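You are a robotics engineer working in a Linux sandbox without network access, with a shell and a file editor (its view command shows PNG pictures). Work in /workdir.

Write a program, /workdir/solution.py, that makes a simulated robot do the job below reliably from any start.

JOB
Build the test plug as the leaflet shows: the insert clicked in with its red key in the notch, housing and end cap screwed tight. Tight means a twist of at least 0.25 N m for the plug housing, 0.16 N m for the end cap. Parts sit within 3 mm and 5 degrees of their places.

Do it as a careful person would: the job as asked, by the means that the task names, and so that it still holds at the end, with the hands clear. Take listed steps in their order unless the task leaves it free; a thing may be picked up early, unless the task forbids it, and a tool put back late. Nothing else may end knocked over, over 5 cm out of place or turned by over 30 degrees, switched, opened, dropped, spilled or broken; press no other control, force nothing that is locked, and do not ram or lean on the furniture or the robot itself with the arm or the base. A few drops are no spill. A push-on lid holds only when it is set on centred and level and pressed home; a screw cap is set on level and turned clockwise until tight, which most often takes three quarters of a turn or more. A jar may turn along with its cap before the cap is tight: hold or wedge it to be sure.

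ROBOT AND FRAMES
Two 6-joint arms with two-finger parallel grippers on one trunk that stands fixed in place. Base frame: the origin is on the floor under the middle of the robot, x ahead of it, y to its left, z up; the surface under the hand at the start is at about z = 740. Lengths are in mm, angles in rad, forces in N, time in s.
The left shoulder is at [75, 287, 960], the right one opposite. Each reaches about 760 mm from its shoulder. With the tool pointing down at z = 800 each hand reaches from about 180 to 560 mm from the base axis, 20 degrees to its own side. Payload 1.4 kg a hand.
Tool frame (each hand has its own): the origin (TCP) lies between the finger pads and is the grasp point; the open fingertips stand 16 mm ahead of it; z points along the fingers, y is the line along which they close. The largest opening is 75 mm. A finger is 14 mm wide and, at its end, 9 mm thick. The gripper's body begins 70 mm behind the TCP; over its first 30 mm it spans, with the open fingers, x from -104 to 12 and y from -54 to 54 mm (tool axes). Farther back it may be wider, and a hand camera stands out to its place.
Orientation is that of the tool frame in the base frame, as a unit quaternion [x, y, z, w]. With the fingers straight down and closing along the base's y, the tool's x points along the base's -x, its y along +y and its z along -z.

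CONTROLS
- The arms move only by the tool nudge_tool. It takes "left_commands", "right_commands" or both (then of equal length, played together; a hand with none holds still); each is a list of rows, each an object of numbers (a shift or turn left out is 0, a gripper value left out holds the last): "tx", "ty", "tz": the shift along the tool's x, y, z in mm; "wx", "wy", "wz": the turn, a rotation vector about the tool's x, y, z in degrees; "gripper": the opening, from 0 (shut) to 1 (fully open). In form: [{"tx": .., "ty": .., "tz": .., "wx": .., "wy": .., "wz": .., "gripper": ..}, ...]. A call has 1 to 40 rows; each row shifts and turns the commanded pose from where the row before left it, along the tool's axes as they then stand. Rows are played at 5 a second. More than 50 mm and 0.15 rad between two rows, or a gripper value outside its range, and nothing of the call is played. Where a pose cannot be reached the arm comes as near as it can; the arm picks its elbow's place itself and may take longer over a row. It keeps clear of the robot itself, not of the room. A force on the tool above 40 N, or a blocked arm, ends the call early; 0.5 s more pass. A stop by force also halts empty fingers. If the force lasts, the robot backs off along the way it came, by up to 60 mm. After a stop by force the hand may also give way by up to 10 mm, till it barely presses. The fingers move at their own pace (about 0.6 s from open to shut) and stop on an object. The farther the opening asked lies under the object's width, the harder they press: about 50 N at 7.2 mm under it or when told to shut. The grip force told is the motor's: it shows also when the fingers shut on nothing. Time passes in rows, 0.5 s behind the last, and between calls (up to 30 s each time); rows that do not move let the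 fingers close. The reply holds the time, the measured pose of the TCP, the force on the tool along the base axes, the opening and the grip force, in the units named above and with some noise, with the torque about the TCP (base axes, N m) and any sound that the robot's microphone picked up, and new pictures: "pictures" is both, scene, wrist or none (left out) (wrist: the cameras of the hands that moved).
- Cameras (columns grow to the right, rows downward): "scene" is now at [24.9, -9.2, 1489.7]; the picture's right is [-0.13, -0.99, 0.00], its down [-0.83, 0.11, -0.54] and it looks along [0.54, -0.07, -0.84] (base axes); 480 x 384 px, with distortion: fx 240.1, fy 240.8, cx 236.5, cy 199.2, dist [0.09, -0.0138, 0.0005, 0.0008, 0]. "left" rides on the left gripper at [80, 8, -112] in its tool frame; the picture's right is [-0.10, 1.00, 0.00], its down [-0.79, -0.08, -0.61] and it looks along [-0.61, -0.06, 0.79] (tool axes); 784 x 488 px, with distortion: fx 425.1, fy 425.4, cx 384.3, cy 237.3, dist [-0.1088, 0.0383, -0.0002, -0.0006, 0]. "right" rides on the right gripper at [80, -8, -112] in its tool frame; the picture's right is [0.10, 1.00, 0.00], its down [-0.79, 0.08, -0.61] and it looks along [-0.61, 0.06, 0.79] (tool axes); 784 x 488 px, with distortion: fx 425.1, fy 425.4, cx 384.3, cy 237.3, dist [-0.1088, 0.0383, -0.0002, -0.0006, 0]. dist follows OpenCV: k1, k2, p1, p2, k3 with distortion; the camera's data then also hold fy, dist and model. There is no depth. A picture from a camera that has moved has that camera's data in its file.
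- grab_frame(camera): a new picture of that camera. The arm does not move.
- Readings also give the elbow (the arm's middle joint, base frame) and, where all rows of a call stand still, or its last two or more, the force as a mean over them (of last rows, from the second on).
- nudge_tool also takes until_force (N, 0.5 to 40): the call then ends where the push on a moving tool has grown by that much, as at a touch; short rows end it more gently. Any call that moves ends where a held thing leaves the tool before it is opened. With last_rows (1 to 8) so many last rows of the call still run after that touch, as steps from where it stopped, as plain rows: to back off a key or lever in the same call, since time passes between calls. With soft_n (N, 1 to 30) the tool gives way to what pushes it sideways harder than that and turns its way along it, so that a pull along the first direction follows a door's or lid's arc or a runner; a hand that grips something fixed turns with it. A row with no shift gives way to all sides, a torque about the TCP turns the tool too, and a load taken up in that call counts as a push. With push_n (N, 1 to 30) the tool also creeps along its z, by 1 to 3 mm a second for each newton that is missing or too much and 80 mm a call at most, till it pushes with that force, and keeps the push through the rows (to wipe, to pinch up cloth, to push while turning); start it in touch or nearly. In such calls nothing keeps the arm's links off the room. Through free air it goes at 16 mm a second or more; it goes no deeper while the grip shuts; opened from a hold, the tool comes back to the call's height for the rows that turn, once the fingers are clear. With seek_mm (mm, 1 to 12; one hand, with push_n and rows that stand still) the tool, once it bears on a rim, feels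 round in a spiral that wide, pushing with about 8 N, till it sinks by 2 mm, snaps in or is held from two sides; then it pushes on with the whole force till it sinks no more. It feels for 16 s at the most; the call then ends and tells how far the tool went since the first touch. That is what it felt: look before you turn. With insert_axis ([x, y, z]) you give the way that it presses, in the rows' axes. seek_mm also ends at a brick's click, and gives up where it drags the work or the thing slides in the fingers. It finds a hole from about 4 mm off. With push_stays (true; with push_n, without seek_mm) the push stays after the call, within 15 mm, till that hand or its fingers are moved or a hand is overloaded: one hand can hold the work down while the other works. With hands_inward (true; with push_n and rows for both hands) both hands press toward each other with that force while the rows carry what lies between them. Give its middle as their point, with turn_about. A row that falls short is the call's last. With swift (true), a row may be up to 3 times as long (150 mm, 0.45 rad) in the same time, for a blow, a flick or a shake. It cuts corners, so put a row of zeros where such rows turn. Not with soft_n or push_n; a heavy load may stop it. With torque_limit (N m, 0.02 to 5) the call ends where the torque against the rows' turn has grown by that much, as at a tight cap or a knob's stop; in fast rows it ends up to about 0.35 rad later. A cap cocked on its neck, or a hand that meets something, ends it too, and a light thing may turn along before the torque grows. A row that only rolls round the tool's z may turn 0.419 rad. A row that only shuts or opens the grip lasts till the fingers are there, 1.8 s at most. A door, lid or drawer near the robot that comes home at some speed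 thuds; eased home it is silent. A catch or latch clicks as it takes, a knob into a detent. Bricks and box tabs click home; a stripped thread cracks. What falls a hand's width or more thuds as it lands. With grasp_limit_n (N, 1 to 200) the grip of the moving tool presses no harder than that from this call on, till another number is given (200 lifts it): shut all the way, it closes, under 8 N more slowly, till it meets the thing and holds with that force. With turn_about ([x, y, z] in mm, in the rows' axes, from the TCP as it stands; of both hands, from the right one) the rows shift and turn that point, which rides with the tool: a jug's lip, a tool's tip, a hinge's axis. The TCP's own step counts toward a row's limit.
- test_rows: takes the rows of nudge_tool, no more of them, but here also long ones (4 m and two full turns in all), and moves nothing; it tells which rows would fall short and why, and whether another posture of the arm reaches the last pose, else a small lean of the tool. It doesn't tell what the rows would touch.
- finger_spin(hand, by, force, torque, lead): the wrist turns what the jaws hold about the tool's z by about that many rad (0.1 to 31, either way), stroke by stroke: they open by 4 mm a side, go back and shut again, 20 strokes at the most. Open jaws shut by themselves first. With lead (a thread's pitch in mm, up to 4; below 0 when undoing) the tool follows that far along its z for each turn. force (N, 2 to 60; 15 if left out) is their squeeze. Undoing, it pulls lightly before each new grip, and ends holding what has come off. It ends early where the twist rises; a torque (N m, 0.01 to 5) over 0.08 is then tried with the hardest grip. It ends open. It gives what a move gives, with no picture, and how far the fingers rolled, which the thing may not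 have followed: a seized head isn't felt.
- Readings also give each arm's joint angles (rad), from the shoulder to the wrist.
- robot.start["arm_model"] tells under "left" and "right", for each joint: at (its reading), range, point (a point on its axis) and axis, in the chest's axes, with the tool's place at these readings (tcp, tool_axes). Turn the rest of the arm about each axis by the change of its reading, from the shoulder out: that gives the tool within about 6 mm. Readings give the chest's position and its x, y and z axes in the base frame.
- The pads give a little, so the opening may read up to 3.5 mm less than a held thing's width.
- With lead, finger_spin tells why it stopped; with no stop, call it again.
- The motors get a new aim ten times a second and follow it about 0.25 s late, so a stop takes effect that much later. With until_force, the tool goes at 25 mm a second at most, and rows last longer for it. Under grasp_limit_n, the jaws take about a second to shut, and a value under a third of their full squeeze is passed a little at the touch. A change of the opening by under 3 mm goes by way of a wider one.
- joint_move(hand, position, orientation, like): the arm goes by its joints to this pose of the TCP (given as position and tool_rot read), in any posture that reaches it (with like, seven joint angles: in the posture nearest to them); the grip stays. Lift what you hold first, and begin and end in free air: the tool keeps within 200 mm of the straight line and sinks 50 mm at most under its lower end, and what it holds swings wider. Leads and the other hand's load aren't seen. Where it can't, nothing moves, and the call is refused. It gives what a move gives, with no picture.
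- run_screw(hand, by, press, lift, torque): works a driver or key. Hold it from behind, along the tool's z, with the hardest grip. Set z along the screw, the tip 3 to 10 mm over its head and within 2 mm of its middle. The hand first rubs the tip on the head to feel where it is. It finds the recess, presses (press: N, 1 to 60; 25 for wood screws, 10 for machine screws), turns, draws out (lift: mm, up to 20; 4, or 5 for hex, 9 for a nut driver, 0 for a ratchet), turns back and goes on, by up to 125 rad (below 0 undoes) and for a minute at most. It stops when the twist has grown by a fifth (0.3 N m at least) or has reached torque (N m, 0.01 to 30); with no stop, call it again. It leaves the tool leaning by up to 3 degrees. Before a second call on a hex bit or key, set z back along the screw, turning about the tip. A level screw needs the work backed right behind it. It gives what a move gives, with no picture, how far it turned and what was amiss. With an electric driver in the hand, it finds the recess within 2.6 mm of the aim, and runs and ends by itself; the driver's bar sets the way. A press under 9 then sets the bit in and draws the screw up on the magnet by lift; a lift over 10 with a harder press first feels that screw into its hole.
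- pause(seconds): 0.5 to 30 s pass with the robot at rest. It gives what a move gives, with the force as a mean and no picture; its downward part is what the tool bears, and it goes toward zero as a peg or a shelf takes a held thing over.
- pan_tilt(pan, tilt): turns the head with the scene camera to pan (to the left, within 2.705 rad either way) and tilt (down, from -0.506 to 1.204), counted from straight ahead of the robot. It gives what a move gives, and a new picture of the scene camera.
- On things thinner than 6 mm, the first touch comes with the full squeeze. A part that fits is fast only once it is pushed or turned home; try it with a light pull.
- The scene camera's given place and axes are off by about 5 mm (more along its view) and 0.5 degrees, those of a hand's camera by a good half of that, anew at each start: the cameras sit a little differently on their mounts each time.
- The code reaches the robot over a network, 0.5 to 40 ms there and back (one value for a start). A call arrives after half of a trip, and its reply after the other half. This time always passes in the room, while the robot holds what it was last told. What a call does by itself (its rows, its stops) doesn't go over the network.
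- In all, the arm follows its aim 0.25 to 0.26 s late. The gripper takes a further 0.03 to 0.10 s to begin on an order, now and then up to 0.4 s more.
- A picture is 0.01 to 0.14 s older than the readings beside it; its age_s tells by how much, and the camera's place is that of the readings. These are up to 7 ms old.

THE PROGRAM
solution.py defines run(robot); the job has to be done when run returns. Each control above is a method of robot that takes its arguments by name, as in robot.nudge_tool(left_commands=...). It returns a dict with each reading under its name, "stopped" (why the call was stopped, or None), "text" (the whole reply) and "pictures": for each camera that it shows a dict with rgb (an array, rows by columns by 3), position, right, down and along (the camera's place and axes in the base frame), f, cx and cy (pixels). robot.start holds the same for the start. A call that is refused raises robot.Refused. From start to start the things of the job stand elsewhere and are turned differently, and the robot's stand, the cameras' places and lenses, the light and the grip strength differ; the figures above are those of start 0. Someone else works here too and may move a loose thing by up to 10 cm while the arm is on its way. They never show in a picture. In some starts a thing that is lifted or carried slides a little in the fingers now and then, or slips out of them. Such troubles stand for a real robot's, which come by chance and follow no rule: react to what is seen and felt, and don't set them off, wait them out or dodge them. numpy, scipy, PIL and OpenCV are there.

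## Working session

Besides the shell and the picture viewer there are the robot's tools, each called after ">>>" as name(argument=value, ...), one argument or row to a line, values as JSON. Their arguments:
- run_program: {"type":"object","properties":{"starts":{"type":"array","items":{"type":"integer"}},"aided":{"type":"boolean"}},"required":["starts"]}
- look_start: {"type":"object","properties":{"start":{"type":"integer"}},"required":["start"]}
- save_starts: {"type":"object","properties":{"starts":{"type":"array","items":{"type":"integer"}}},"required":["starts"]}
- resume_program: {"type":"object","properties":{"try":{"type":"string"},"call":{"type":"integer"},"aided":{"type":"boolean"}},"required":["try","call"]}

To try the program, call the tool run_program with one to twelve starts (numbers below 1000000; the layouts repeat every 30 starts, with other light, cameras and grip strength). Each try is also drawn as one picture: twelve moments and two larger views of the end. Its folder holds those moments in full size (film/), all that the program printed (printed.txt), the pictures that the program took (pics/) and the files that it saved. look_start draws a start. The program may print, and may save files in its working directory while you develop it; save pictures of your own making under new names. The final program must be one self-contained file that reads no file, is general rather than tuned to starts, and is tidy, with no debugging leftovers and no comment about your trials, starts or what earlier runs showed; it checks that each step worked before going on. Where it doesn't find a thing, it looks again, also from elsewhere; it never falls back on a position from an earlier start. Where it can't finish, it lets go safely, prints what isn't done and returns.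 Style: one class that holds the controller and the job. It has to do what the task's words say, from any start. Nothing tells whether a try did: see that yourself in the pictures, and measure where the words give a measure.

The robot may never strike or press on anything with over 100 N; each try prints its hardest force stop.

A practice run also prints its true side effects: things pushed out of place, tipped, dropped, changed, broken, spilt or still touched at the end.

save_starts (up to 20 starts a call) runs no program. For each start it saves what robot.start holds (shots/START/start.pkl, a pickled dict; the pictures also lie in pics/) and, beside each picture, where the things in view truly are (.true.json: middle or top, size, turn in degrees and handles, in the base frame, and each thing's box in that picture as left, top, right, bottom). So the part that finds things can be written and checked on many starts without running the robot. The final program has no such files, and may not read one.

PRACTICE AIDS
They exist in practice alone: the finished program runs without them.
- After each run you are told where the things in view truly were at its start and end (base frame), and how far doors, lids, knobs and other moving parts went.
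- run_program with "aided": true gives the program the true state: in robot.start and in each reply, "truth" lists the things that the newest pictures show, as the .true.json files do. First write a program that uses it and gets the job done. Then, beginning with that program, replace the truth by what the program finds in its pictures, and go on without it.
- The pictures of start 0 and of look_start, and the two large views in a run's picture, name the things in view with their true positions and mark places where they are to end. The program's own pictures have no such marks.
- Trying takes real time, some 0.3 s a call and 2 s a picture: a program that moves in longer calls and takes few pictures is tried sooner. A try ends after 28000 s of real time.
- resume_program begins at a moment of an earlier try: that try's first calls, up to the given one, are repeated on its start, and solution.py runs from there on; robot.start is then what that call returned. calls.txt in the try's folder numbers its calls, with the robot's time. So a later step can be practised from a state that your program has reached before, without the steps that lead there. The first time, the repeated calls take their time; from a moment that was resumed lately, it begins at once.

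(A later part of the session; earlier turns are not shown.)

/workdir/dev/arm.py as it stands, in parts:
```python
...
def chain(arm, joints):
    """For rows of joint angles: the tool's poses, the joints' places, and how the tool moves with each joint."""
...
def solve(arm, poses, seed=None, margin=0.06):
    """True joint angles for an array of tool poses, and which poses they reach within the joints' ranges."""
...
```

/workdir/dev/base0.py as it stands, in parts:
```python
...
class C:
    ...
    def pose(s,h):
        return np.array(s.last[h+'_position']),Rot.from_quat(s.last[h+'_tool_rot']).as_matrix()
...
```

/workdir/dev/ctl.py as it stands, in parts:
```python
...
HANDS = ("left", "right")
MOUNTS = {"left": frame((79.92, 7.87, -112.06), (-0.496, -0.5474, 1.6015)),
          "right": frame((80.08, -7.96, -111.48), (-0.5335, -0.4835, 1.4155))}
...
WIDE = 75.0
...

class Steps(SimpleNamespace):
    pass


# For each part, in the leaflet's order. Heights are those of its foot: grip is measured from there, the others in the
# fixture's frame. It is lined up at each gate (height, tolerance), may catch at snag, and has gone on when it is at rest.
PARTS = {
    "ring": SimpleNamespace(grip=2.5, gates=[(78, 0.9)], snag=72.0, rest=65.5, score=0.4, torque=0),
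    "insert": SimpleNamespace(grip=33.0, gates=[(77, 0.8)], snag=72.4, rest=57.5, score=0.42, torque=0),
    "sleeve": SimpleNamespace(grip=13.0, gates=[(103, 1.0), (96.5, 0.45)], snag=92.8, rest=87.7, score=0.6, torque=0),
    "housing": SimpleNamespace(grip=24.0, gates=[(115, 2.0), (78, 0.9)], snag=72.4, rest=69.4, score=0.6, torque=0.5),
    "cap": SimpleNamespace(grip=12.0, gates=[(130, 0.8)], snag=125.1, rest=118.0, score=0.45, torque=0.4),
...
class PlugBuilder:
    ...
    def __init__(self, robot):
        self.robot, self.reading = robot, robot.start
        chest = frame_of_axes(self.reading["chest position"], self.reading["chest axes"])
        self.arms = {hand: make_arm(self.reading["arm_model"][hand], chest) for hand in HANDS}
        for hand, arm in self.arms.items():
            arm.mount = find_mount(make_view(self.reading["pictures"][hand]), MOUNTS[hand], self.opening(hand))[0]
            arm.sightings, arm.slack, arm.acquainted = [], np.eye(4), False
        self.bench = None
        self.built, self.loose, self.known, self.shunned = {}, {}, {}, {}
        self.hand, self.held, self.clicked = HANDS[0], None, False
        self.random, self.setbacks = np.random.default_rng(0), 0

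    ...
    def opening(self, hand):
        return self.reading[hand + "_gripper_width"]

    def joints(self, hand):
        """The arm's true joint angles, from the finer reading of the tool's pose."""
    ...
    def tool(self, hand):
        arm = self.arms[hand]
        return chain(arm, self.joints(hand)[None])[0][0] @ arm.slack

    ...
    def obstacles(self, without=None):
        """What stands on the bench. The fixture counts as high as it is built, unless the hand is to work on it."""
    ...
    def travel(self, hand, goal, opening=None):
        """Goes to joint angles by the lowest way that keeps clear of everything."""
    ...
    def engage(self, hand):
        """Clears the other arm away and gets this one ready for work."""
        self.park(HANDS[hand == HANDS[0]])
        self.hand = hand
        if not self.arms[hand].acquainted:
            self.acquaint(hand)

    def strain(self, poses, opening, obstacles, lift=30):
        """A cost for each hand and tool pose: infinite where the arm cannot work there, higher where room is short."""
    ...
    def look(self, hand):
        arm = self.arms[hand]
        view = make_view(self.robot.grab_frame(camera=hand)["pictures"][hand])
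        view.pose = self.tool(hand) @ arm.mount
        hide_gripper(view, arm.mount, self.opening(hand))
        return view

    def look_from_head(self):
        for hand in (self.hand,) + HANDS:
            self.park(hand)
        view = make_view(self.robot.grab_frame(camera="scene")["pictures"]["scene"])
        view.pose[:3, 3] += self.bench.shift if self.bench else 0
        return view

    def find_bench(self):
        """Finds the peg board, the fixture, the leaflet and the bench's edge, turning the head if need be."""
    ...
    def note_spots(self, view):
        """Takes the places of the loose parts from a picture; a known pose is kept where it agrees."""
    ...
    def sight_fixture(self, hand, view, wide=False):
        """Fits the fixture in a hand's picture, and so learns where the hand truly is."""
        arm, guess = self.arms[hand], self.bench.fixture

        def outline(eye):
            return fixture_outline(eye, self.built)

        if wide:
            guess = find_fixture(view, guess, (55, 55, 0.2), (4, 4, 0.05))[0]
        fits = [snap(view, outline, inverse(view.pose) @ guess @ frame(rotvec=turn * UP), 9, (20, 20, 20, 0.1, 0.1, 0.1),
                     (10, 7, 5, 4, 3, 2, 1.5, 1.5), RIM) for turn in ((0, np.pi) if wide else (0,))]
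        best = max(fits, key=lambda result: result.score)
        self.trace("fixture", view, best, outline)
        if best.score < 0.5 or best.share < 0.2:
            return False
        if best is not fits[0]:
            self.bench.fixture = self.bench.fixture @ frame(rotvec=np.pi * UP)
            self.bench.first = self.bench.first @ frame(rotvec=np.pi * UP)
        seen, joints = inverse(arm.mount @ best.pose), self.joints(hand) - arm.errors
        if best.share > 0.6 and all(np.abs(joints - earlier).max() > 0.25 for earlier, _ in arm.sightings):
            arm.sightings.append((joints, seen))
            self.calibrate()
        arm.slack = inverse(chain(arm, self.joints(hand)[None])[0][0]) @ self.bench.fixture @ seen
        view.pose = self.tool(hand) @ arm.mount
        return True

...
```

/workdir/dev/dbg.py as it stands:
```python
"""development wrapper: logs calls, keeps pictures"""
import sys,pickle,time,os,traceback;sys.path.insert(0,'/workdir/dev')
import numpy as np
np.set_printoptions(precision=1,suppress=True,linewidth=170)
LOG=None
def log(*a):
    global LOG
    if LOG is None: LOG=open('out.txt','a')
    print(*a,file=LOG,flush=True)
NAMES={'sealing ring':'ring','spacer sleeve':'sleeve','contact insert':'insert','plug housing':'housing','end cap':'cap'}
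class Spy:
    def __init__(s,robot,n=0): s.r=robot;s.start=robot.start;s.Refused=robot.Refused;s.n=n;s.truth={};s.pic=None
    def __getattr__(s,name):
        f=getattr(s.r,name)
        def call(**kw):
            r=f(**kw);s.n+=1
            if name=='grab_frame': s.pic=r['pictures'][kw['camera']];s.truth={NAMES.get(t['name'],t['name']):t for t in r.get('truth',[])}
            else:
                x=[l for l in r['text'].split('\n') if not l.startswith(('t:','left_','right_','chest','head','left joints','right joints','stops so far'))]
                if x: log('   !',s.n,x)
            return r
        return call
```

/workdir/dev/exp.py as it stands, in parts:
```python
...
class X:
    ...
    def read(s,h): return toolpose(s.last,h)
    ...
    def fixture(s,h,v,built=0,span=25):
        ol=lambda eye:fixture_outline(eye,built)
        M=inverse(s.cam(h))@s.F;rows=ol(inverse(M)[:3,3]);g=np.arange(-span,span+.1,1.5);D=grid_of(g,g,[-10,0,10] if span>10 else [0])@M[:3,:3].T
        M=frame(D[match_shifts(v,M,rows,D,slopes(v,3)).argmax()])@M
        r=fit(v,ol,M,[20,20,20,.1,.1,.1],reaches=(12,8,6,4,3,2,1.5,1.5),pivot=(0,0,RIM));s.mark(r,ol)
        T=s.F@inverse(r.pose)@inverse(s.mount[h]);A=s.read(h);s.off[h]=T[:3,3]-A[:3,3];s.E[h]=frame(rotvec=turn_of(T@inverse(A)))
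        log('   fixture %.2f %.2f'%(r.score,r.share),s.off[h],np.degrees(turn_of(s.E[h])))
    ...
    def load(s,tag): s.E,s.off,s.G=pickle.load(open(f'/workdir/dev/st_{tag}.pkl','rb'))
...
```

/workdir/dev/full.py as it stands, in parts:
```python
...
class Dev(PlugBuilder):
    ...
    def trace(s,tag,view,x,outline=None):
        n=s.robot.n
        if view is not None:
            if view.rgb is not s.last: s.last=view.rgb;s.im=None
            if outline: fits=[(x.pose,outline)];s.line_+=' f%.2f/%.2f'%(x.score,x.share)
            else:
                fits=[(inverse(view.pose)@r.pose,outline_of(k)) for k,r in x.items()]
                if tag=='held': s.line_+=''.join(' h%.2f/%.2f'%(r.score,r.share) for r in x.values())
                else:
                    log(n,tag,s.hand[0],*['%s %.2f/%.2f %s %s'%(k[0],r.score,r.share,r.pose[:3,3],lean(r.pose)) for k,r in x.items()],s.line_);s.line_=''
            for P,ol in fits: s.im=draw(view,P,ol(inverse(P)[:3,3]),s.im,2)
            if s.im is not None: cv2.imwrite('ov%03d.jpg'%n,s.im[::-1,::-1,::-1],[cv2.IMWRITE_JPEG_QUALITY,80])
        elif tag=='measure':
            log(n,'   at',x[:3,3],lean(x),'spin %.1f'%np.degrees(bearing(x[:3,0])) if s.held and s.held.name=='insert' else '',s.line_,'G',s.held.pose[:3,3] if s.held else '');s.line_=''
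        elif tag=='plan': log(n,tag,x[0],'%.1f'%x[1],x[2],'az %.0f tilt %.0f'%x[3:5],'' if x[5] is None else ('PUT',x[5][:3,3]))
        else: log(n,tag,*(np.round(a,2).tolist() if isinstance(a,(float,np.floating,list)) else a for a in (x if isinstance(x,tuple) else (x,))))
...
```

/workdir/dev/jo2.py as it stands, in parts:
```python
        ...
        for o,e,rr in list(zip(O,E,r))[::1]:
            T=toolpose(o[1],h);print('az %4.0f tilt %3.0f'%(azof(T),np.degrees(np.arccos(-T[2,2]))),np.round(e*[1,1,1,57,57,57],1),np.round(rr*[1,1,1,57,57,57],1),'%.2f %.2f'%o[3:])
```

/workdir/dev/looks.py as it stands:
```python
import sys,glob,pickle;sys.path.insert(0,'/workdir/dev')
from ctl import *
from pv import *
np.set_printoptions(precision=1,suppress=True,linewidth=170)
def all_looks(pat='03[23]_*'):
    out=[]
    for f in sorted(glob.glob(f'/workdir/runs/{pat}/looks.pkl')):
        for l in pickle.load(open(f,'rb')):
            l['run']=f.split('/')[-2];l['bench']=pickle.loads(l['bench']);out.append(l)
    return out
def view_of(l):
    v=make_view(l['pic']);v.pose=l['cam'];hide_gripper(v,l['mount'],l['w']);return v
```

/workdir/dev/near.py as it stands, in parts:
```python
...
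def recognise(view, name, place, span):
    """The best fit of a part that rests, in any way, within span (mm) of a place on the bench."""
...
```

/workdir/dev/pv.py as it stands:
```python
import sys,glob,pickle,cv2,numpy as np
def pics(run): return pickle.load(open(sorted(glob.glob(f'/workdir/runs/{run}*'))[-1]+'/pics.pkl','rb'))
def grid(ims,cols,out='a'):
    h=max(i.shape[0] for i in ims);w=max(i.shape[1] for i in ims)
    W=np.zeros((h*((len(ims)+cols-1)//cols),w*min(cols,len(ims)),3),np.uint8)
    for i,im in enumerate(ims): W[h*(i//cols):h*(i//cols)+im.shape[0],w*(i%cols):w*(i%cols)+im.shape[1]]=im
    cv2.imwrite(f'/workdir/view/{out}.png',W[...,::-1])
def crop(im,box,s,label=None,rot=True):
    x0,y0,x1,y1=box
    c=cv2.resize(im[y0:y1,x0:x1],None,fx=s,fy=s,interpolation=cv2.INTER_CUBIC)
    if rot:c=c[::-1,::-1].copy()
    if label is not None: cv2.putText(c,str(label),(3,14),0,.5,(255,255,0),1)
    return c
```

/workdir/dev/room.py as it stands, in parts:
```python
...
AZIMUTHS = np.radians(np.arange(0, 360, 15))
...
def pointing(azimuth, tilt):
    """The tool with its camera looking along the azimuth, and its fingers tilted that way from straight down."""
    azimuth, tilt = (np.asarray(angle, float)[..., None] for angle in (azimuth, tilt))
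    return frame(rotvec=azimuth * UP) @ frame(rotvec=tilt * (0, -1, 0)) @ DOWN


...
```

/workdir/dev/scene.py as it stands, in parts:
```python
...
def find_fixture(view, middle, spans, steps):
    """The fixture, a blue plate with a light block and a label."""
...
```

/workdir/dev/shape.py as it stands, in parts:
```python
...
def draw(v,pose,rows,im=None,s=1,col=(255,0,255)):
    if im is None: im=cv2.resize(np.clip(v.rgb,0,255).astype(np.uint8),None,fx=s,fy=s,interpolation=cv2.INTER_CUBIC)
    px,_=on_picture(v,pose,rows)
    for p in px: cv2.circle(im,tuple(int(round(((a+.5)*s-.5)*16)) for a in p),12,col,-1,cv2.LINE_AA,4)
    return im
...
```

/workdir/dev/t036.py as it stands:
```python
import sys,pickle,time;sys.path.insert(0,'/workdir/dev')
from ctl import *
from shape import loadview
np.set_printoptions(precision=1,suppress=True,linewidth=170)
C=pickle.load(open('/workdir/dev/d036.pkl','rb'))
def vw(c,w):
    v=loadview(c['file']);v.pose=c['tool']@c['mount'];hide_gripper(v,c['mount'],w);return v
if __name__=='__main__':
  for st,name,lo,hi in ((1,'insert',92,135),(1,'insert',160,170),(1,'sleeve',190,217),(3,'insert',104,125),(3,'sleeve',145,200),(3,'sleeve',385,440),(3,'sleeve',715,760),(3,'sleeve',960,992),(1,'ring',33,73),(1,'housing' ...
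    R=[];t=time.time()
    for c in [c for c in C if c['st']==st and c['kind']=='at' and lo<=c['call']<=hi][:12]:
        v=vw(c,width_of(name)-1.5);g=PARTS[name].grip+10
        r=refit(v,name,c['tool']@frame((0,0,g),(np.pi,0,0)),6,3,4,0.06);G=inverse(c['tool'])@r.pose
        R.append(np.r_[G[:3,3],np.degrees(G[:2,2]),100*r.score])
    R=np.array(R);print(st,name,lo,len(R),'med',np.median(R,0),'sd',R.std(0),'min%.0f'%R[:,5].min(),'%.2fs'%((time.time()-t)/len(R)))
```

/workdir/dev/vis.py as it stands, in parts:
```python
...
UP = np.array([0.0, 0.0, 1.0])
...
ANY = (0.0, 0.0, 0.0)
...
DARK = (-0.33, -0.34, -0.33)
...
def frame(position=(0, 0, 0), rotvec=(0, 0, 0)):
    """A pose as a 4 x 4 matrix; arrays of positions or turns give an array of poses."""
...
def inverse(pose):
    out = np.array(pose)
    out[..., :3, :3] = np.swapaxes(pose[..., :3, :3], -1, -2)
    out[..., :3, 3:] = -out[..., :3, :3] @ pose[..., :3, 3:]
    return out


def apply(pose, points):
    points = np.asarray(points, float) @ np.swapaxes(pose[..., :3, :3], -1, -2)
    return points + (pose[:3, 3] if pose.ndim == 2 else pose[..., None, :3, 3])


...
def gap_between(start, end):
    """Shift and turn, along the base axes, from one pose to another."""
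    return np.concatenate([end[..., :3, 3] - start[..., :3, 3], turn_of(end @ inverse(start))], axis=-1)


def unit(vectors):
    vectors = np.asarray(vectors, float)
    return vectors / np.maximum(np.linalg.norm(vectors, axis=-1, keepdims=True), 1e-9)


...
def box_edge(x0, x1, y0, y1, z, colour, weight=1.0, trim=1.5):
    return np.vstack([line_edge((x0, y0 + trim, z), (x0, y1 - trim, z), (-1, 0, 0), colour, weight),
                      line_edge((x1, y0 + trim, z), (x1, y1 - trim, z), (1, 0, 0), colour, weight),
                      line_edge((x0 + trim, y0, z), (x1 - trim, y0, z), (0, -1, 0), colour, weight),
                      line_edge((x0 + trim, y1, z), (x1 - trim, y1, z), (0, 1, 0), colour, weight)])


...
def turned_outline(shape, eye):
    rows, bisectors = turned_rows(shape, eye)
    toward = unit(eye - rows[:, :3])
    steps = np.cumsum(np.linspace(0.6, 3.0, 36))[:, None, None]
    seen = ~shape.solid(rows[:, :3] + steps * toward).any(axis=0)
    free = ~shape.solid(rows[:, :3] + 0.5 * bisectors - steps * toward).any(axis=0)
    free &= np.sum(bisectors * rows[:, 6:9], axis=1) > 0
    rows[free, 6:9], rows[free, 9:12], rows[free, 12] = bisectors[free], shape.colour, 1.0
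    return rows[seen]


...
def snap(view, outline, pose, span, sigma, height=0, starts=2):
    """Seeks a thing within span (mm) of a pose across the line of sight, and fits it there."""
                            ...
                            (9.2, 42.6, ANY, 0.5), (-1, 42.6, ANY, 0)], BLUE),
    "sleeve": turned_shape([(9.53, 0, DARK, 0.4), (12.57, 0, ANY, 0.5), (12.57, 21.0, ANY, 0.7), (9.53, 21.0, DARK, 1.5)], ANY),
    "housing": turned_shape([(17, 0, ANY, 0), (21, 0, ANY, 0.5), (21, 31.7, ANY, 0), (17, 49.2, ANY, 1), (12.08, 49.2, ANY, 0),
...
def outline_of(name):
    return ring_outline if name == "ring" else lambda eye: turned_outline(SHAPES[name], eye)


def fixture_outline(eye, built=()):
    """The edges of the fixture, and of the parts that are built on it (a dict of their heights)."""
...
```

View /workdir/view/a.png

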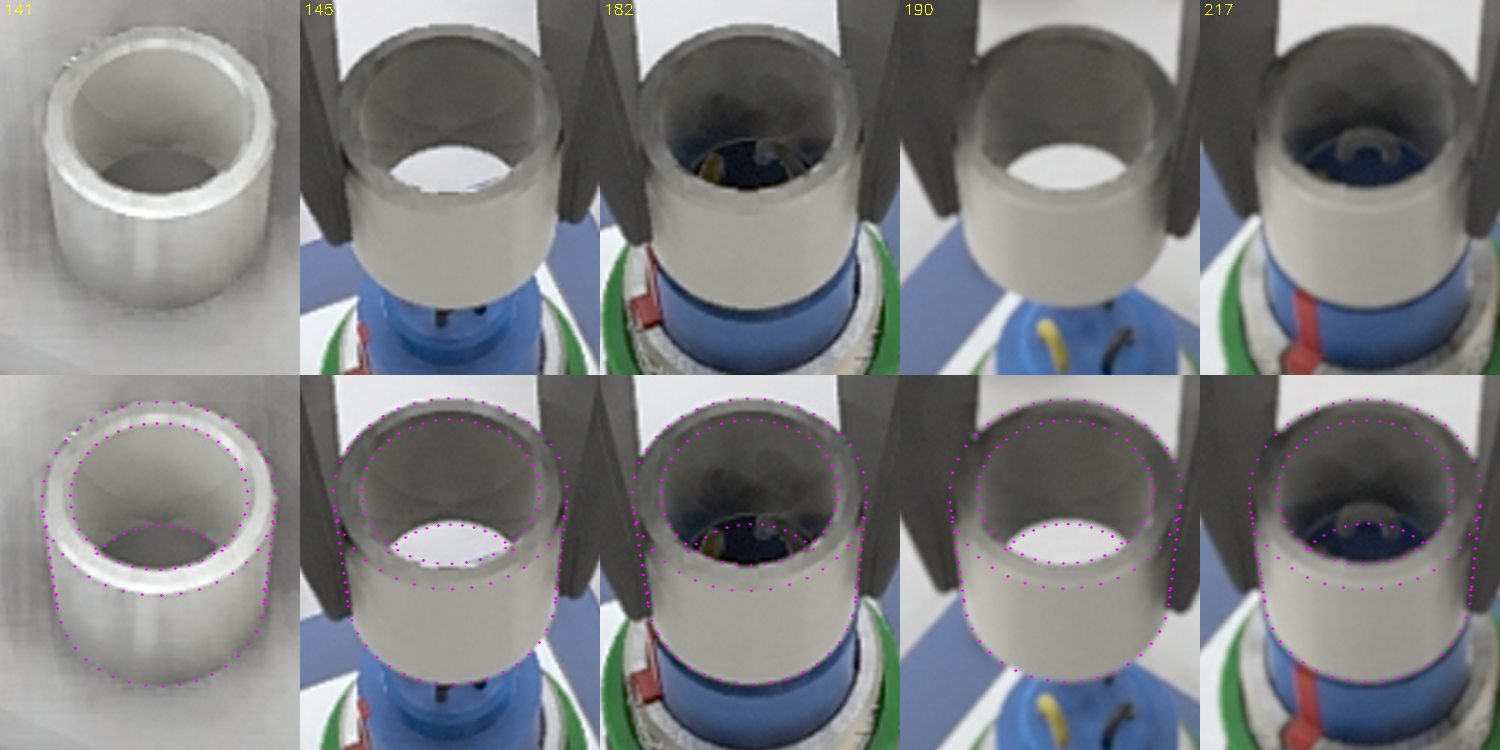

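```bash
cd /workdir && python3 - <<'E'
s=open('dev/vis.py').read()
s=s.replace('''    free &= np.sum(bisectors * rows[:, 6:9], axis=1) > 0
    rows[free, 6:9], rows[free, 9:12], rows[free, 12] = bisectors[free], shape.colour, 1.0
''','''    rows[free, 6:9], rows[free, 9:12], rows[free, 12] = bisectors[free], shape.colour, 1.3
''').replace('(9.53, 21.0, DARK, 1.5)','(9.53, 21.0, DARK, 0.8)').replace('(12.57, 21.0, ANY, 0.7)','(12.57, 21.0, ANY, 0.5)')
open('dev/vis.py','w').write(s)
E
python3 dev/t036.py; cat > dev/tnear.py <<'E'
from looks import *
import time,t036
L=all_looks();T=[];Ph=[];t0=time.time();k=0
for i,l in enumerate(L):
    v=view_of(l);n=l['name']
    place=l['guess'][:3,3]+UP*(9*(n=='ring'))
    for m in ([n] if n not in('sleeve','housing') else ['housing','sleeve']):
        r=recognise(v,m,place,42);t=l['truth'].get(m);c=apply(r.pose,SIZES[m][1]/2*UP);k+=1
        if t and np.linalg.norm(np.array(t['centre'])[:2]-place[:2])<55:
            e=np.linalg.norm(c-t['centre']);dt=np.degrees(np.arccos(r.pose[2,2]))-t['tilt']
            T.append((m,r.merit,e,dt,i))
        else: Ph.append((m,r.merit,i))
print('per',(time.time()-t0)/k)
for m in PARTS:
    print(m,' '.join('%.2f'%x[1]+('(e%.0f,t%.0f,#%d)'%x[2:] if x[2]>9 or abs(x[3])>4 else '') for x in sorted(T,key=lambda x:x[1]) if x[0]==m),'| phantoms',' '.join('%.2f'%x[1] for x in sorted(Ph,key=lambda x:-x[1]) if x[0]==m))
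for c in t036.C:
    if c['kind']=='examine' and c['name']=='housing' and c['call'] in (12,16,20,24,28,89,93,225,229,233,371,640,677,698):
        v=t036.vw(c,75);place=c['vec'][0]*(1,1,0)+(0,0,743)
        print(c['st'],c['call'],*['%s %.2f %s %s'%(m[0],r.merit,r.pose[:3,3],np.degrees(r.pose[:2,2])) for m in('housing','sleeve') for r in [recognise(v,m,place,42)]])
E
python3 dev/tnear.py
```

```text
1 insert 92 12 med [ 1.3  0.7 42.5 -1.2 -1.1 59.5] sd [0.3 0.1 0.2 0.3 0.1 0.7] min59 0.48s
1 insert 160 6 med [ 1.2  0.  41.7  0.2  0.  65.3] sd [2.3 0.9 2.  1.3 1.2 7.6] min46 0.50s
1 sleeve 190 12 med [ 0.  -0.  21.9  1.4  0.8 69.2] sd [0.1 0.1 0.4 0.6 0.4 2.5] min64 0.31s
3 insert 104 9 med [-0.1 -0.1 42.5 -0.1  0.3 61.8] sd [0.3 0.1 0.2 0.2 0.2 9.2] min40 0.49s
3 sleeve 145 12 med [-0.5 -0.  21.7  1.3 -0.1 72.8] sd [0.  0.  0.1 0.2 0.2 1.6] min70 0.31s
3 sleeve 385 12 med [-1.9 -0.  20.6  0.8  0.  72.5] sd [0.  0.  0.  0.1 0.2 1.3] min70 0.31s
3 sleeve 715 12 med [-3.9 -0.  24.5  1.1  0.1 73.1] sd [0.1 0.  0.1 0.  0.1 1.9] min68 0.29s
3 sleeve 960 12 med [ 0.5  0.1 19.5 -4.5 -0.4 72.2] sd [0.  0.  0.1 0.1 0.1 0.9] min70 0.31s
1 ring 33 12 med [ 1.1 -0.2 10.8 -0.7  5.2 77.2] sd [0.3 0.1 0.4 0.7 0.3 3. ] min71 0.23s
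1 housing 247 6 med [ 1.6  0.3 32.6 -0.7 -0.4 72.2] sd [0.1 0.  0.  0.2 0.1 0.9] min70 0.42s
1 cap 321 4 med [-0.8  0.1 22.1  0.3  0.1 76.9] sd [0.1 0.  0.1 0.1 0.2 0.8] min76 0.31s
per 1.9418320513906933
ring 0.59 0.62 0.62(e10,t1,#25) 0.65 0.69(e10,t0,#55) 0.70(e10,t0,#0) 0.70(e10,t1,#10) 0.71(e22,t0,#50) 0.71 0.73(e14,t1,#45) 0.75 0.79 | phantoms 
insert 0.54 0.59 0.68(e11,t-1,#37) 0.69(e10,t1,#52) 0.72 0.73 0.74 0.75(e13,t1,#47) 0.80(e9,t1,#27) 0.81 | phantoms 0.88 0.31
sleeve 0.59(e16,t1,#29) 0.66 0.70 0.74 0.74(e14,t1,#49) 0.75 0.75 0.76 0.77 0.77 0.79(e21,t1,#54) 0.81 0.81 | phantoms 0.59 0.57 0.55 0.52 0.52 0.52 0.50 0.48 0.48 0.47 0.25
housing 0.71 0.72 0.75 0.78 0.79 0.80 0.81 0.83(e11,t0,#33) 0.83 0.83 0.87(e17,t0,#53) | phantoms 0.81 0.52 0.46 0.46 0.43 0.42 0.40 0.39 0.39 0.38 0.36 0.33 0.33
cap 0.66(e10,t-0,#46) 0.77 0.78(e13,t-0,#11) 0.80(e12,t1,#31) 0.80 0.80(e13,t1,#26) 0.81 0.84 0.84(e11,t1,#1) 0.85(e9,t1,#51) 0.86 | phantoms 0.29
1 12 h 0.84 [498.7 -48.3 746.2] [-10.7  11.6] s 0.45 [495.4 -80.7 744.4] [13.  11.4]
1 225 h 0.46 [494.9 -80.4 751.6] [-12.6  16.4] s 0.53 [461.9 -49.6 753. ] [-6.3 13.2]
1 229 h 0.68 [495.9 -51.6 745.3] [-10.2  13.3] s 0.42 [504.3 -97.3 746.5] [14.9 16.8]
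1 233 h 0.72 [496.6 -52.3 745.4] [-10.6  12.8] s 0.47 [505.8 -20.1 755.7] [-50.   28.1]
3 12 h 0.52 [289.6 -67.9 766.7] [40.4 40.4] s 0.77 [292.3 -70.8 741.4] [0.2 0.8]
3 16 h 0.78 [518.7  15.3 742.6] [-7.   5.9] s 0.46 [550.9  15.  750.6] [-2.8  0.4]
3 20 h 0.74 [519.5  16.1 743.3] [-6.3  5.9] s 0.51 [534.7 -17.8 743.2] [-6.3 -2. ]
3 24 h 0.78 [518.4  14.9 742.9] [-6.9  5.9] s 0.61 [502.6 -48.7 747.2] [ 6.  14.6]
3 28 h 0.77 [518.5  14.8 742.6] [-6.8  5.8] s 0.57 [554.6 -14.8 755.9] [-56.3   8.6]
3 89 h 0.46 [460.7 -97.6 764.7] [36.2 44.4] s 0.57 [511.5 -84.4 756.8] [-14.1  55.5]
3 93 h 0.56 [260.2 -12.6 749.2] [-14.3  14.6] s 0.81 [290.6 -68.  740.4] [-0.1 -0.5]
3 371 h 0.47 [461.5  19.3 754.4] [ 22.2 -19.7] s 0.47 [526.   16.7 741.7] [-4.7  1.3]
3 640 h 0.57 [438.3 -11.3 752.7] [ 13.6 -12.8] s 0.39 [422.9  44.1 747.6] [17.4 -0.3]
3 677 h 0.59 [551.6  17.7 747.1] [  2.1 -17.2] s 0.53 [542.3   4.  743.7] [0.9 3.6]
3 698 h 0.41 [463.1  71.9 744.6] [1.2 3. ] s 0.76 [462.2  59.9 739.2] [-0.5 -0.3]
```

```bash
cd /workdir && cat > dev/z1.py <<'E'
from t036 import *
from pv import *
from shape import draw
ims=[]
for st,call,P in ((1,225,frame((497,-52,745),(-.22,-.18,0))),(3,371,frame((519,15,743),(-.1,-.12,0))),(3,640,frame((519,15,743),(-.1,-.12,0))),(3,677,frame((519,15,743),(-.1,-.12,0)))):
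    c=[c for c in C if c['st']==st and c['call']==call][0];v=vw(c,75)
    r=snap(v,outline_of('housing'),P,30,(10,10,4,.1,.1,.1),30,4);print(r.pose[:3,3],np.degrees(r.pose[:2,2]),r.score,r.merit)
    ims.append(crop(draw(v,r.pose,outline_of('housing')(apply(inverse(r.pose),v.pose[:3,3])),None,2),(480,140,1080,740),.6))
grid(ims,4)
E
rm -f view/a.png; python3 dev/z1.py
```

```text
[475.5 -66.4 726.9] [-7.9 14. ] 0.7496405345585795 0.49774145773794404
[500.   17.3 740.5] [-6.1 -1. ] 0.43848858124854323 0.38616417673444803
[540.5  26.8 742.8] [0.7 2.3] 0.4144964836121086 0.3183367703746997
[521.4  54.3 733.2] [-8.9  2.3] 0.474608459227368 0.26769625983356116
```

View /workdir/view/a.png

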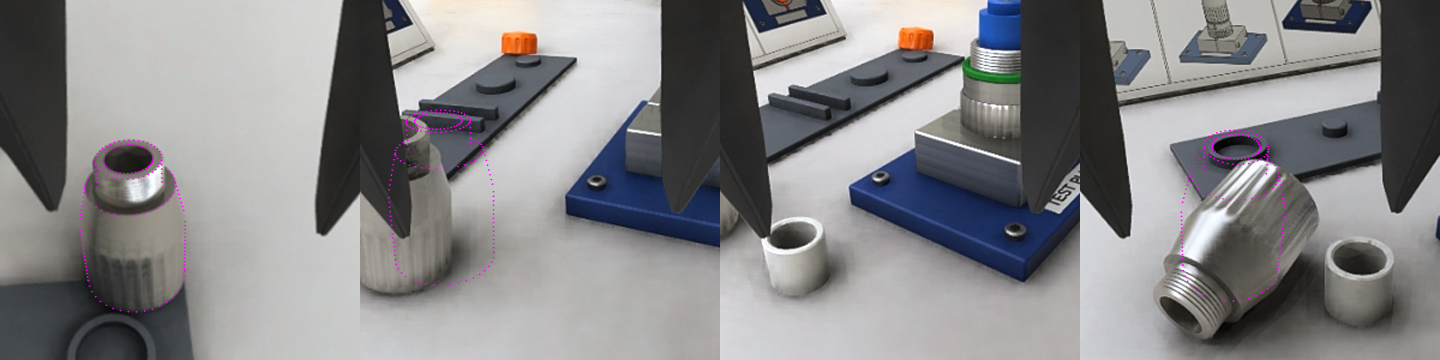

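```bash
cd /workdir && cat > dev/z1.py <<'E'
from t036 import *
import json
D=pickle.load(open('/workdir/runs/036_start1/state_sleeve.pkl','rb'))[1]
for h in HANDS: print(h,np.degrees(D['arms'][h].errors),[np.degrees(j) for j,_ in D['arms'][h].sightings])
for call in (12,225,229,233):
    c=[c for c in C if c['st']==1 and c['call']==call][0];v=vw(c,75);j=json.load(open(c['file'][:-3]+'json'))
    r=snap(v,outline_of('housing'),frame((490,-52,745),(-.22,-.18,0)),35,(20,20,20,.1,.1,.1),30,4)
    h='left' if 'left' in c['file'] else 'right'
    print(call,h,v.pose[:3,3],v.pose[:3,2]*100,j['position'],j.get('age_s'),np.degrees(solve(D['arms'][h],c['tool'][None])[0][0]),r.pose[:3,3],np.degrees(r.pose[:2,2]),'%.2f'%r.score)
E
python3 dev/z1.py; sed -n 220,235p runs/036_start1/calls.txt | tr '\n' ';'
```

```text
left [0.  0.  0.3 0.6 0.4 1.2] [array([51.9, 35.5, 80.4, 63.8, 89.9, 52.2]), array([ 51.9,  36.4,  80. ,  62.5,  89.8, -99.5]), array([ 52.5,  35.4,  82.1,  61.9,  89.4, -24.6]), array([ 56. ,  44.9,  64.4,  69.5,  89.9, -35. ]), array([ 57.2,  43.9,  70.2,  66.4,  89.1, -52.1])]
right [-1.5  0.8 -0.2  2.1 -0.2  2.1] [array([46.1, 24.4, 98. , 57.5, 89.8, 46.1]), array([ 47.3,  23.6,  99.4,  55.1,  90.4, -29.9]), array([  47.2,   23.4,   98.7,   54.8,   90.4, -105.9]), array([ 41.4,  26.4, 103.6,  42.2,  89. ,  53.2])]
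12 left [310.2 -27.9 882.2] [ 88.2  -8.2 -46.4] [313.8, -29.9, 882.2] 0.046 [ 44.8  48.9  73.8  38.7 106.5  40.7] [498.7 -48.3 746.2] [-10.7  11.6] 0.85
225 right [ 552.9 -129.5  931.6] [-37.2  48.8 -79. ] [555.9, -112.0, 938.2] 0.038 [ 32.9  62.9  45.3  72.8  90.  -87.1] [475.3 -66.3 726.7] [-7.9 14. ] 0.75
229 right [ 366.7 -206.7  878.5] [ 40.6  79.  -46. ] [373.7, -198.1, 880.9] 0.022 [ 26.9  29.4 108.3  20.5  77.5 -29.8] [495.9 -51.6 745.3] [-10.2  13.3] 0.70
233 right [ 385.7 -189.6  876.9] [ 40.2  79.  -46.2] [392.3, -180.4, 879.5] 0.027 [ 27.8  34.3 100.6  23.5  77.5 -28.9] [496.6 -52.3 745.4] [-10.6  12.8] 0.73
220 309.4 s nudge_tool;221 309.4 s grab_frame;222 313.9 s nudge_tool;223 313.9 s grab_frame;224 321.7 s nudge_tool;225 321.7 s grab_frame;226 330.4 s nudge_tool;227 330.4 s grab_frame;228 335.6 s nudge_tool;229 335.7 s grab_frame;230 342.2 s nudge_tool;231 342.2 s grab_frame;232 347.8 s nudge_tool;233 347.8 s grab_frame;234 355.1 s nudge_tool;235 355.1 s grab_frame;
```

```bash
cd /workdir
python3 - <<'E'
s=open('dev/ctl.py').read()
s=s.replace('''class Steps(SimpleNamespace):
    pass


''','').replace("MOUNTS[hand], self.opening(hand))[0]","MOUNTS[hand], self.opening(hand))")
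s=s.replace('''        fits = [snap(view, outline, inverse(view.pose) @ guess @ frame(rotvec=turn * UP), 9, (20, 20, 20, 0.1, 0.1, 0.1),
                     (10, 7, 5, 4, 3, 2, 1.5, 1.5), RIM) for turn in ((0, np.pi) if wide else (0,))]''','''        fits = [snap(view, outline, guess @ frame(rotvec=turn * UP), 9, (15, 15, 15, 0.08, 0.08, 0.08), RIM, 1 + wide)
                for turn in ((0, np.pi) if wide else (0,))]''')
s=s.replace("seen, joints = inverse(arm.mount @ best.pose), self.joints","seen, joints = inverse(best.pose) @ self.tool(hand), self.joints")
open('dev/ctl.py','w').write(s)
s=open('dev/full.py').read()
s=s.replace("fits=[(inverse(view.pose)@r.pose,outline_of(k))","fits=[(r.pose,outline_of(k))").replace("ol(inverse(P)[:3,3])","ol(apply(inverse(P),view.pose[:3,3]))")
open('dev/full.py','w').write(s)
E
cat > dev/calib.py <<'E'
from full import *
def run(robot):
    b=Dev(Spy(robot));b.find_bench();b.note_spots(b.look_from_head());data=[]
    for h in HANDS:
        b.engage(h);arm=b.arms[h];b.calibrate_=b.calibrate
        P=[];
        for dist in (230,300,380):
            target=apply(b.bench.fixture,(0,0,BLOCK))
            tilts=np.radians([-15,0,15,30,45])[:,None]
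            for off in (-0.12,-0.45):
                sight=apply(MOUNTS['left'],dist*unit([0,off,1]))*(1,0,1)
                poses=frame(target)@pointing(AZIMUTHS,tilts)@frame(-sight)
                c=b.strain(poses,WIDE,[(p,hf+25,r) for p,hf,r in b.obstacles()],0)[HANDS.index(h)]
                P+=list(poses[np.isfinite(c)])
        P=np.array(P);Q=solve(arm,P)[0];W=np.array([1,1.5,1.5,1,1,.25]);d=np.full(len(P),9.)
        for k in range(16):
            i=d.argmax();d=np.minimum(d,np.linalg.norm((Q-Q[i])*W,axis=1))
            try: b.travel(h,Q[i],WIDE)
            except RuntimeError as e: log('skip',e);continue
            v=b.look(h);g=find_fixture(v,b.bench.fixture,(55,55,.2),(4,4,.05))[0]
            r=snap(v,lambda e:fixture_outline(e),g,12,(25,25,25,.1,.1,.1),RIM,3)
            seen=inverse(r.pose)@b.tool(h)
            data.append(dict(h=h,q=b.joints(h)-arm.errors,seen=seen,score=r.score,share=r.share,reading={k:x for k,x in b.reading.items() if k!='pictures'}))
            log(h,np.degrees(Q[i]),'%.2f %.2f'%(r.score,r.share),gap_between(b.bench.fixture,r.pose)*(1,1,1,57,57,57))
    pickle.dump((data,b.arms,b.bench,b.robot.truth),open('calib.pkl','wb'))
E
cat > solution.py <<'E'
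import sys
sys.path.insert(0, '/workdir/dev')
from calib import run
E
```

```text
(no output)
```

>>> run_program(
  starts=[1,5],
  aided=true,
)

```text
start 1: the program ran to its end; ended at 174 s after 79 calls; force stops 0; side effects: none; picture: runs/037_start1/film.png
truly, at the start (base frame, mm): sealing ring middle [422.0, -170.0, 757.0], turned -137.0 degrees; spacer sleeve middle [245.0, -207.0, 751.0], turned -64.0 degrees; contact insert middle [398.0, 104.0, 765.0], turned -14.0 degrees; plug housing middle [493.0, -42.0, 776.0], turned -113.0 degrees; end cap middle [337.0, -300.0, 755.0], turned -128.0 degrees; leaflet middle [500.0, -370.0, 873.0], turned -138.0 degrees; peg board middle [422.0, -170.0, 747.0], turned -137.0 degrees
truly, at the end (base frame, mm): sealing ring middle [422.0, -170.0, 757.0], turned -137.0 degrees; spacer sleeve middle [245.0, -207.0, 751.0], turned -64.0 degrees; contact insert middle [398.0, 104.0, 765.0], turned -14.0 degrees; plug housing middle [493.0, -42.0, 776.0], turned -113.0 degrees; end cap middle [337.0, -300.0, 755.0], turned -128.0 degrees; peg board middle [422.0, -170.0, 747.0], turned -137.0 degrees; leaflet middle [500.0, -370.0, 873.0], turned -138.0 degrees

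start 5: the program ran to its end; ended at 175 s after 81 calls; force stops 0; side effects: none; picture: runs/037_start5/film.png
truly, at the start (base frame, mm): sealing ring middle [523.0, -170.0, 757.0], turned -135.0 degrees; spacer sleeve middle [595.0, -141.0, 757.0], turned 97.0 degrees; contact insert middle [520.0, 1.0, 765.0], turned 0.0 degrees; plug housing middle [325.0, -159.0, 771.0], turned -175.0 degrees; end cap middle [462.0, -324.0, 750.0], turned -8.0 degrees; peg board middle [523.0, -170.0, 747.0], turned -135.0 degrees; leaflet middle [693.0, -320.0, 873.0], turned -140.0 degrees
truly, at the end (base frame, mm): sealing ring middle [523.0, -170.0, 757.0], turned -135.0 degrees; spacer sleeve middle [595.0, -141.0, 757.0], turned 97.0 degrees; contact insert middle [520.0, 1.0, 765.0], turned 0.0 degrees; plug housing middle [264.0, -234.0, 771.0], turned -172.0 degrees; end cap middle [462.0, -324.0, 750.0], turned -8.0 degrees; peg board middle [523.0, -170.0, 747.0], turned -135.0 degrees; leaflet middle [693.0, -320.0, 873.0], turned -140.0 degrees
```

```bash
cd /workdir && cat > dev/calfit.py <<'E'
import sys,pickle;sys.path.insert(0,'/workdir/dev')
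from ctl import *
np.set_printoptions(precision=1,suppress=True,linewidth=170)
def feats(arm,q):
    poses,places,motion=chain(arm,q);axes=motion[...,3:]
    # gravity torque of unit masses at wrist, mid-forearm, mid upper arm, hand
    com=[(places[:,1]+places[:,2])/2,(places[:,2]+places[:,3])/2,places[:,4],apply(poses,[(-20,0,-100)])[:,0]];first=[1,2,3,5];m=[1.5,1,.7,.9]
    tau=np.zeros((len(q),6))
    for c,f,mm in zip(com,first,m):
        for j in range(f+1): tau[:,j]+=mm*9.81e-3*np.cross(c-places[:,j],-UP).__mul__(axes[:,j]).sum(-1)
    return tau
for run in sys.argv[1:]:
    data,arms,bench,truth=pickle.load(open(f'/workdir/runs/{run}/calib.pkl','rb'))
    data=[d for d in data if d['score']>.7 and d['share']>.45]
    Q={h:np.array([d['q'] for d in data if d['h']==h]) for h in HANDS};S={h:np.array([d['seen'] for d in data if d['h']==h]) for h in HANDS}
    T={h:feats(arms[h],Q[h]) for h in HANDS};print(run,[len(Q[h]) for h in HANDS],'tau range',np.ptp(T['left'],axis=0))
    def res(v,model):
        F=frame(v[:3])@bench.first@frame(rotvec=v[3]*UP);out=[]
        for k,h in enumerate(HANDS):
            p=v[4+30*k:34+30*k];q=Q[h]+p[:6]
            if 'g' in model: q=q+p[6:12]*T[h]*.1
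            if 's' in model: q=q+p[12:18]*(Q[h]-Q[h].mean(0))
            P=chain(arms[h],q)[0]
            if 'm' in model: P=P@frame(p[18:21]*100,p[21:24])
            if 'b' in model: P=frame(p[24:27]*100)@frame(arms[h].points[0],p[27:30])@frame(-arms[h].points[0])@P
            g=gap_between(inverse(S[h])@inverse(F)@P@inverse(P)@F@S[h],np.eye(4)) if 0 else gap_between(P@inverse(S[h]),F[None])
            out.append(g*(1,1,1,57,57,57))
        return out
    for model in ('','g','s','m','b','gm','gs','gsmb'):
        v=least_squares(lambda v:np.r_[(np.vstack(res(v,model))/(1,1,1,.3,.3,.3)).ravel(),v/np.r_[8,8,1,.03,[.04]*60]],np.zeros(64),loss='soft_l1',f_scale=2).x
        R=res(v,model);print('%-5s'%model,*[np.sqrt((r**2).mean(0)) for r in R],'max %.0f'%np.abs(np.vstack(R)[:,:3]).max())
        if model in('','g'): print('      ',v[:3]+bench.first[:3,3],*[np.degrees(v[4+30*k:][:6]) for k in(0,1)],*[np.degrees(v[10+30*k:][:6]) for k in(0,1) if model])
        if model=='':
            for h,r in zip(HANDS,R):
                for q,x in zip(Q[h],r):
                    if np.abs(x[:3]).max()>6: print('       ',h[0],np.degrees(q),x)
    print('online',[np.degrees(arms[h].errors) for h in HANDS],bench.fixture[:3,3])
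E
python3 dev/calfit.py 037_start1 037_start5; grep -c . runs/037_start1/out.txt; cut -c1-120 runs/037_start1/out.txt | tail -17
```

```text
037_start1 [12, 10] tau range [ 0.  11.1  2.   1.4  0.7  0. ]
      [1.5 1.5 0.6 0.3 0.4 0.2] [2.  1.3 0.9 0.3 0.5 0.3] max 4
       [313.4 -38.6 743.5] [ 0.3  0.2 -0.2  0.9  0.2  0.8] [-1.8 -0.   0.8  2.1 -0.6  2.2]
g     [0.9 1.1 0.7 0.3 0.3 0.2] [1.6 1.3 0.9 0.3 0.4 0.3] max 3
       [314.  -39.  743.1] [ 0.3  0.5 -0.6  0.7  0.2  0.8] [-1.8 -0.1 -0.3  1.9 -0.6  2.2] [-0.  -0.1  0.3  3.8  2.1 -0. ] [ 0.   0.2  2.   2.9 -0.1  0. ]
s     [1.1 0.9 0.7 0.3 0.4 0.2] [1.8 1.3 0.9 0.3 0.4 0.3] max 3
m     [1.  1.  0.6 0.2 0.4 0.2] [1.4 1.  0.8 0.3 0.4 0.2] max 3
b     [1.2 1.5 0.4 0.2 0.4 0.2] [1.5 1.3 0.4 0.2 0.2 0.3] max 3
gm    [0.8 0.9 0.8 0.2 0.3 0.2] [1.2 0.8 0.8 0.3 0.3 0.2] max 3
gs    [0.8 0.8 0.7 0.3 0.4 0.2] [1.5 1.4 0.8 0.3 0.4 0.3] max 3
gsmb  [0.8 0.7 0.5 0.2 0.2 0.2] [0.5 0.6 0.5 0.1 0.1 0.2] max 2
online [array([0.1, 0. , 0.3, 0.5, 0.5, 2.1]), array([-1.5,  0.7, -0.1,  2.1, -0.1,  1.3])] [315.  -36.4 742.8]
037_start5 [13, 11] tau range [0.  8.9 1.4 1.  0.7 0. ]
      [1.3 1.1 0.8 0.3 0.5 0.2] [1.9 1.8 0.8 0.3 0.2 0.2] max 4
       [428.6 -78.6 742.7] [ 0.6  0.3 -0.3 -1.8 -0.3 -0.3] [-2.   0.   0.1  0.8 -0.9  1. ]
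g     [1.2 1.1 0.7 0.3 0.5 0.2] [1.  1.3 0.7 0.3 0.3 0.2] max 3
       [429.7 -77.4 742.8] [ 0.4  0.2  0.1 -1.8 -0.3 -0.3] [-2.   0.6 -0.5  0.8 -1.   0.8] [-0.   0.2 -0.8  2.6 -0.1 -0. ] [-0.  -0.2  0.1  4.4  0.  -0. ]
s     [1.1 0.9 0.8 0.3 0.5 0.2] [1.  1.1 0.8 0.2 0.2 0.2] max 2
m     [1.1 1.3 0.8 0.3 0.5 0.2] [1.  0.8 0.6 0.2 0.2 0.2] max 2
b     [0.8 1.  0.6 0.2 0.3 0.2] [1.5 1.8 0.5 0.2 0.2 0.2] max 4
gm    [1.1 1.2 0.7 0.3 0.5 0.2] [0.8 0.8 0.6 0.2 0.2 0.2] max 2
gs    [1.1 0.9 0.8 0.3 0.4 0.2] [0.8 1.  0.8 0.2 0.2 0.2] max 2
gsmb  [0.5 0.7 0.4 0.1 0.2 0.1] [0.5 0.7 0.6 0.2 0.2 0.1] max 2
online [array([ 0.8, -0.2,  0.5, -1.9,  0.4,  0.6]), array([-1.7,  0.5, -0.7,  1.3, -0.8,  0.8])] [427.8 -75.9 742.8]
34
right [39.  40.8 79.4 71.6 80.6 38. ] 0.89 0.97 [-2.  -2.7 -0.9  0.1  0.4 -0.3]
   ! 51 ["right hand out of reach, approached as far as the arm can: row 9 (row 9: the arm would meet the robot's body; 
skip the right arm fell short
right [ -12.1   11.9  128.9   51.1   46.3 -106.9] 0.60 1.00 [-3.2 -2.4 -3.3 -1.9 -0.1  0.8]
right [ 94.3   0.6 114.7  69.  134.8  96.1] 0.50 0.89 [ 1.5  4.4  3.5 -0.   0.8  0.1]
right [ 37.  -11.  149.4  -1.1  74.  -16.7] 0.77 0.79 [ 4.9 -1.3  2.1 -0.6 -0.7 -0.9]
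right [  56.7   19.7  112.    43.4  104.2 -109. ] 0.86 0.92 [0.1 2.8 1.2 0.2 0.1 0.2]
right [ 34.9 -17.6 124.9  59.1  83.7 -24.3] 0.83 1.00 [ 2.3 -2.3  2.1 -0.7 -0.5 -0.5]
right [ 16.4   9.   91.8  78.4  60.  -88.3] 0.86 0.93 [ 4.4 -2.3 -2.7 -0.  -0.5 -0.5]
right [ 35.5  19.1 112.9  42.6  76.  111.2] 0.87 0.94 [-1.4  0.9 -0.9  0.1  0.2 -0.1]
right [53.3  4.5 89.5 74.1 99.2 37.4] 0.90 0.94 [ 4.6 -1.6  1.7 -0.6 -0.1 -0.3]
right [ -0.4 -23.4 134.2  55.1  46.8 -69.8] 0.77 0.92 [ 5.  -6.2 -1.  -1.1 -0.7 -0.4]
right [ 29.4  11.1 129.7  23.4  64.2 -56.9] 0.76 1.00 [ 1.6 -0.4 -0.2 -0.1 -1.  -0.6]
right [  18.4   34.6  105.    51.8   46.2 -106.2] 0.58 1.00 [ 5.2 -7.2 -0.7 -0.7  0.7 -0.9]
right [ 64.9  30.1  76.9  84.1 118.1 112.7] 0.36 1.00 [ 16.1 -19.7   1.3  -0.7   1.2  -0.3]
right [ 82.3 -43.8 144.8  47.6 124.   42.5] 0.80 0.85 [ 3.   1.5  6.1 -0.5 -0.  -1.4]
right [ 53.6   4.9 123.4  27.4 108.2  34.7] 0.19 0.99 [ 63.2 -28.9  -3.6  -1.9   0.  -12.5]
```

```bash
cd /workdir && cat > dev/z1.py <<'E'
from t036 import *
from pv import *
from shape import draw
D=pickle.load(open('/workdir/runs/036_start1/state_sleeve.pkl','rb'))[1];ims=[]
for call in (225,229):
    c=[c for c in C if c['st']==1 and c['call']==call][0];v=vw(c,75)
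    im=draw(v,D['bench'].board,box_edge(-36,36,-160,160,6,ANY),None,1)
    im=draw(v,D['bench'].fixture,box_edge(-50,50,-65,65,8,ANY),im,1)
    im=draw(v,frame((497,-50,745),(-.22,-.18,0)),outline_of('housing')(np.array([0,0,1e3])),im,1)
    ims.append(im[::-1,::-1])
grid(ims,2)
data=pickle.load(open('/workdir/runs/037_start1/calib.pkl','rb'))[0]
print([tuple(np.degrees(d['q'][1:3]).astype(int).tolist()) for d in data if d['score']>.7])
E
rm -f view/a.png; python3 dev/z1.py
```

```text
[(53, 55), (-39, 145), (16, 95), (-1, 153), (28, 82), (31, 84), (36, 65), (-3, 119), (9, 131), (-4, 120), (37, 81), (21, 97), (39, 79), (-12, 149), (18, 112), (-17, 124), (7, 92), (18, 112), (4, 90), (-23, 133), (9, 130), (-43, 143)]
```

View /workdir/view/a.png

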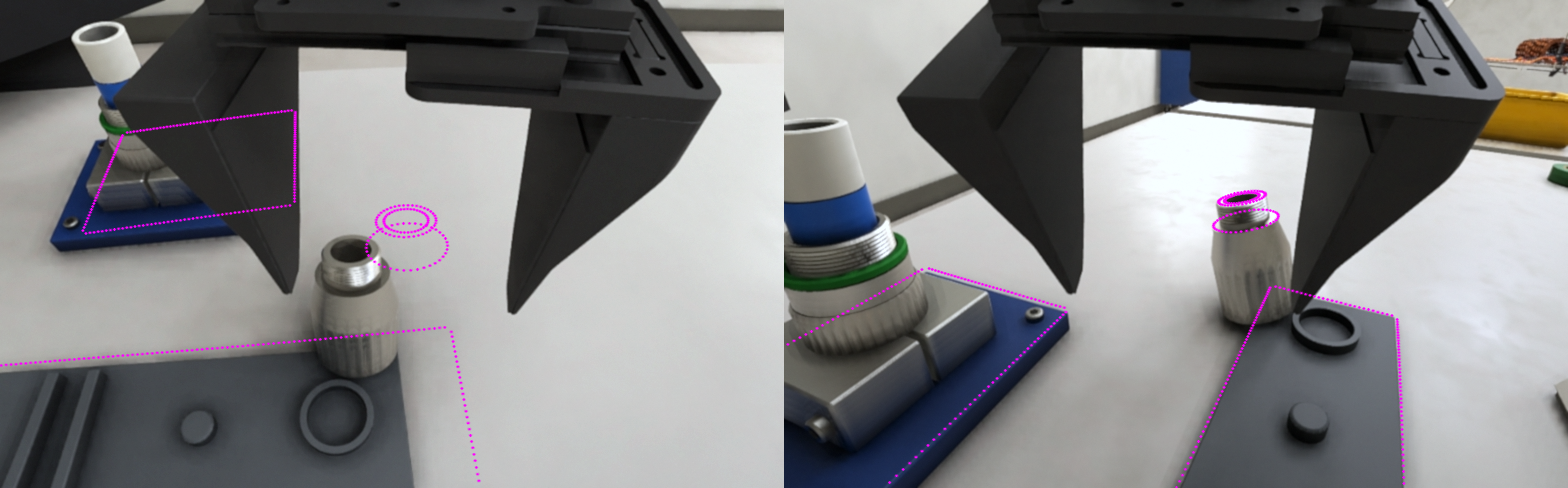

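```bash
cd /workdir && cat > solution.py <<'E'
import sys
sys.path.insert(0, '/workdir/dev')
import numpy as np, cv2
def run(robot):
    r=robot.start;print(r['text'][:900]);ims=[]
    for k in range(3):
        g=robot.grab_frame(camera='right');ims.append(g['pictures']['right']['rgb'][::-1,::-1,::-1])
        print(g['pictures']['right']['position'],g.get('right_position'),g.get('right_joint angles'))
        r=robot.pause(seconds=1)
    cv2.imwrite('/workdir/view/a.png',cv2.resize(np.hstack(ims),None,fx=.6,fy=.6))
E
rm -f view/a.png
```

```text
(no output)
```

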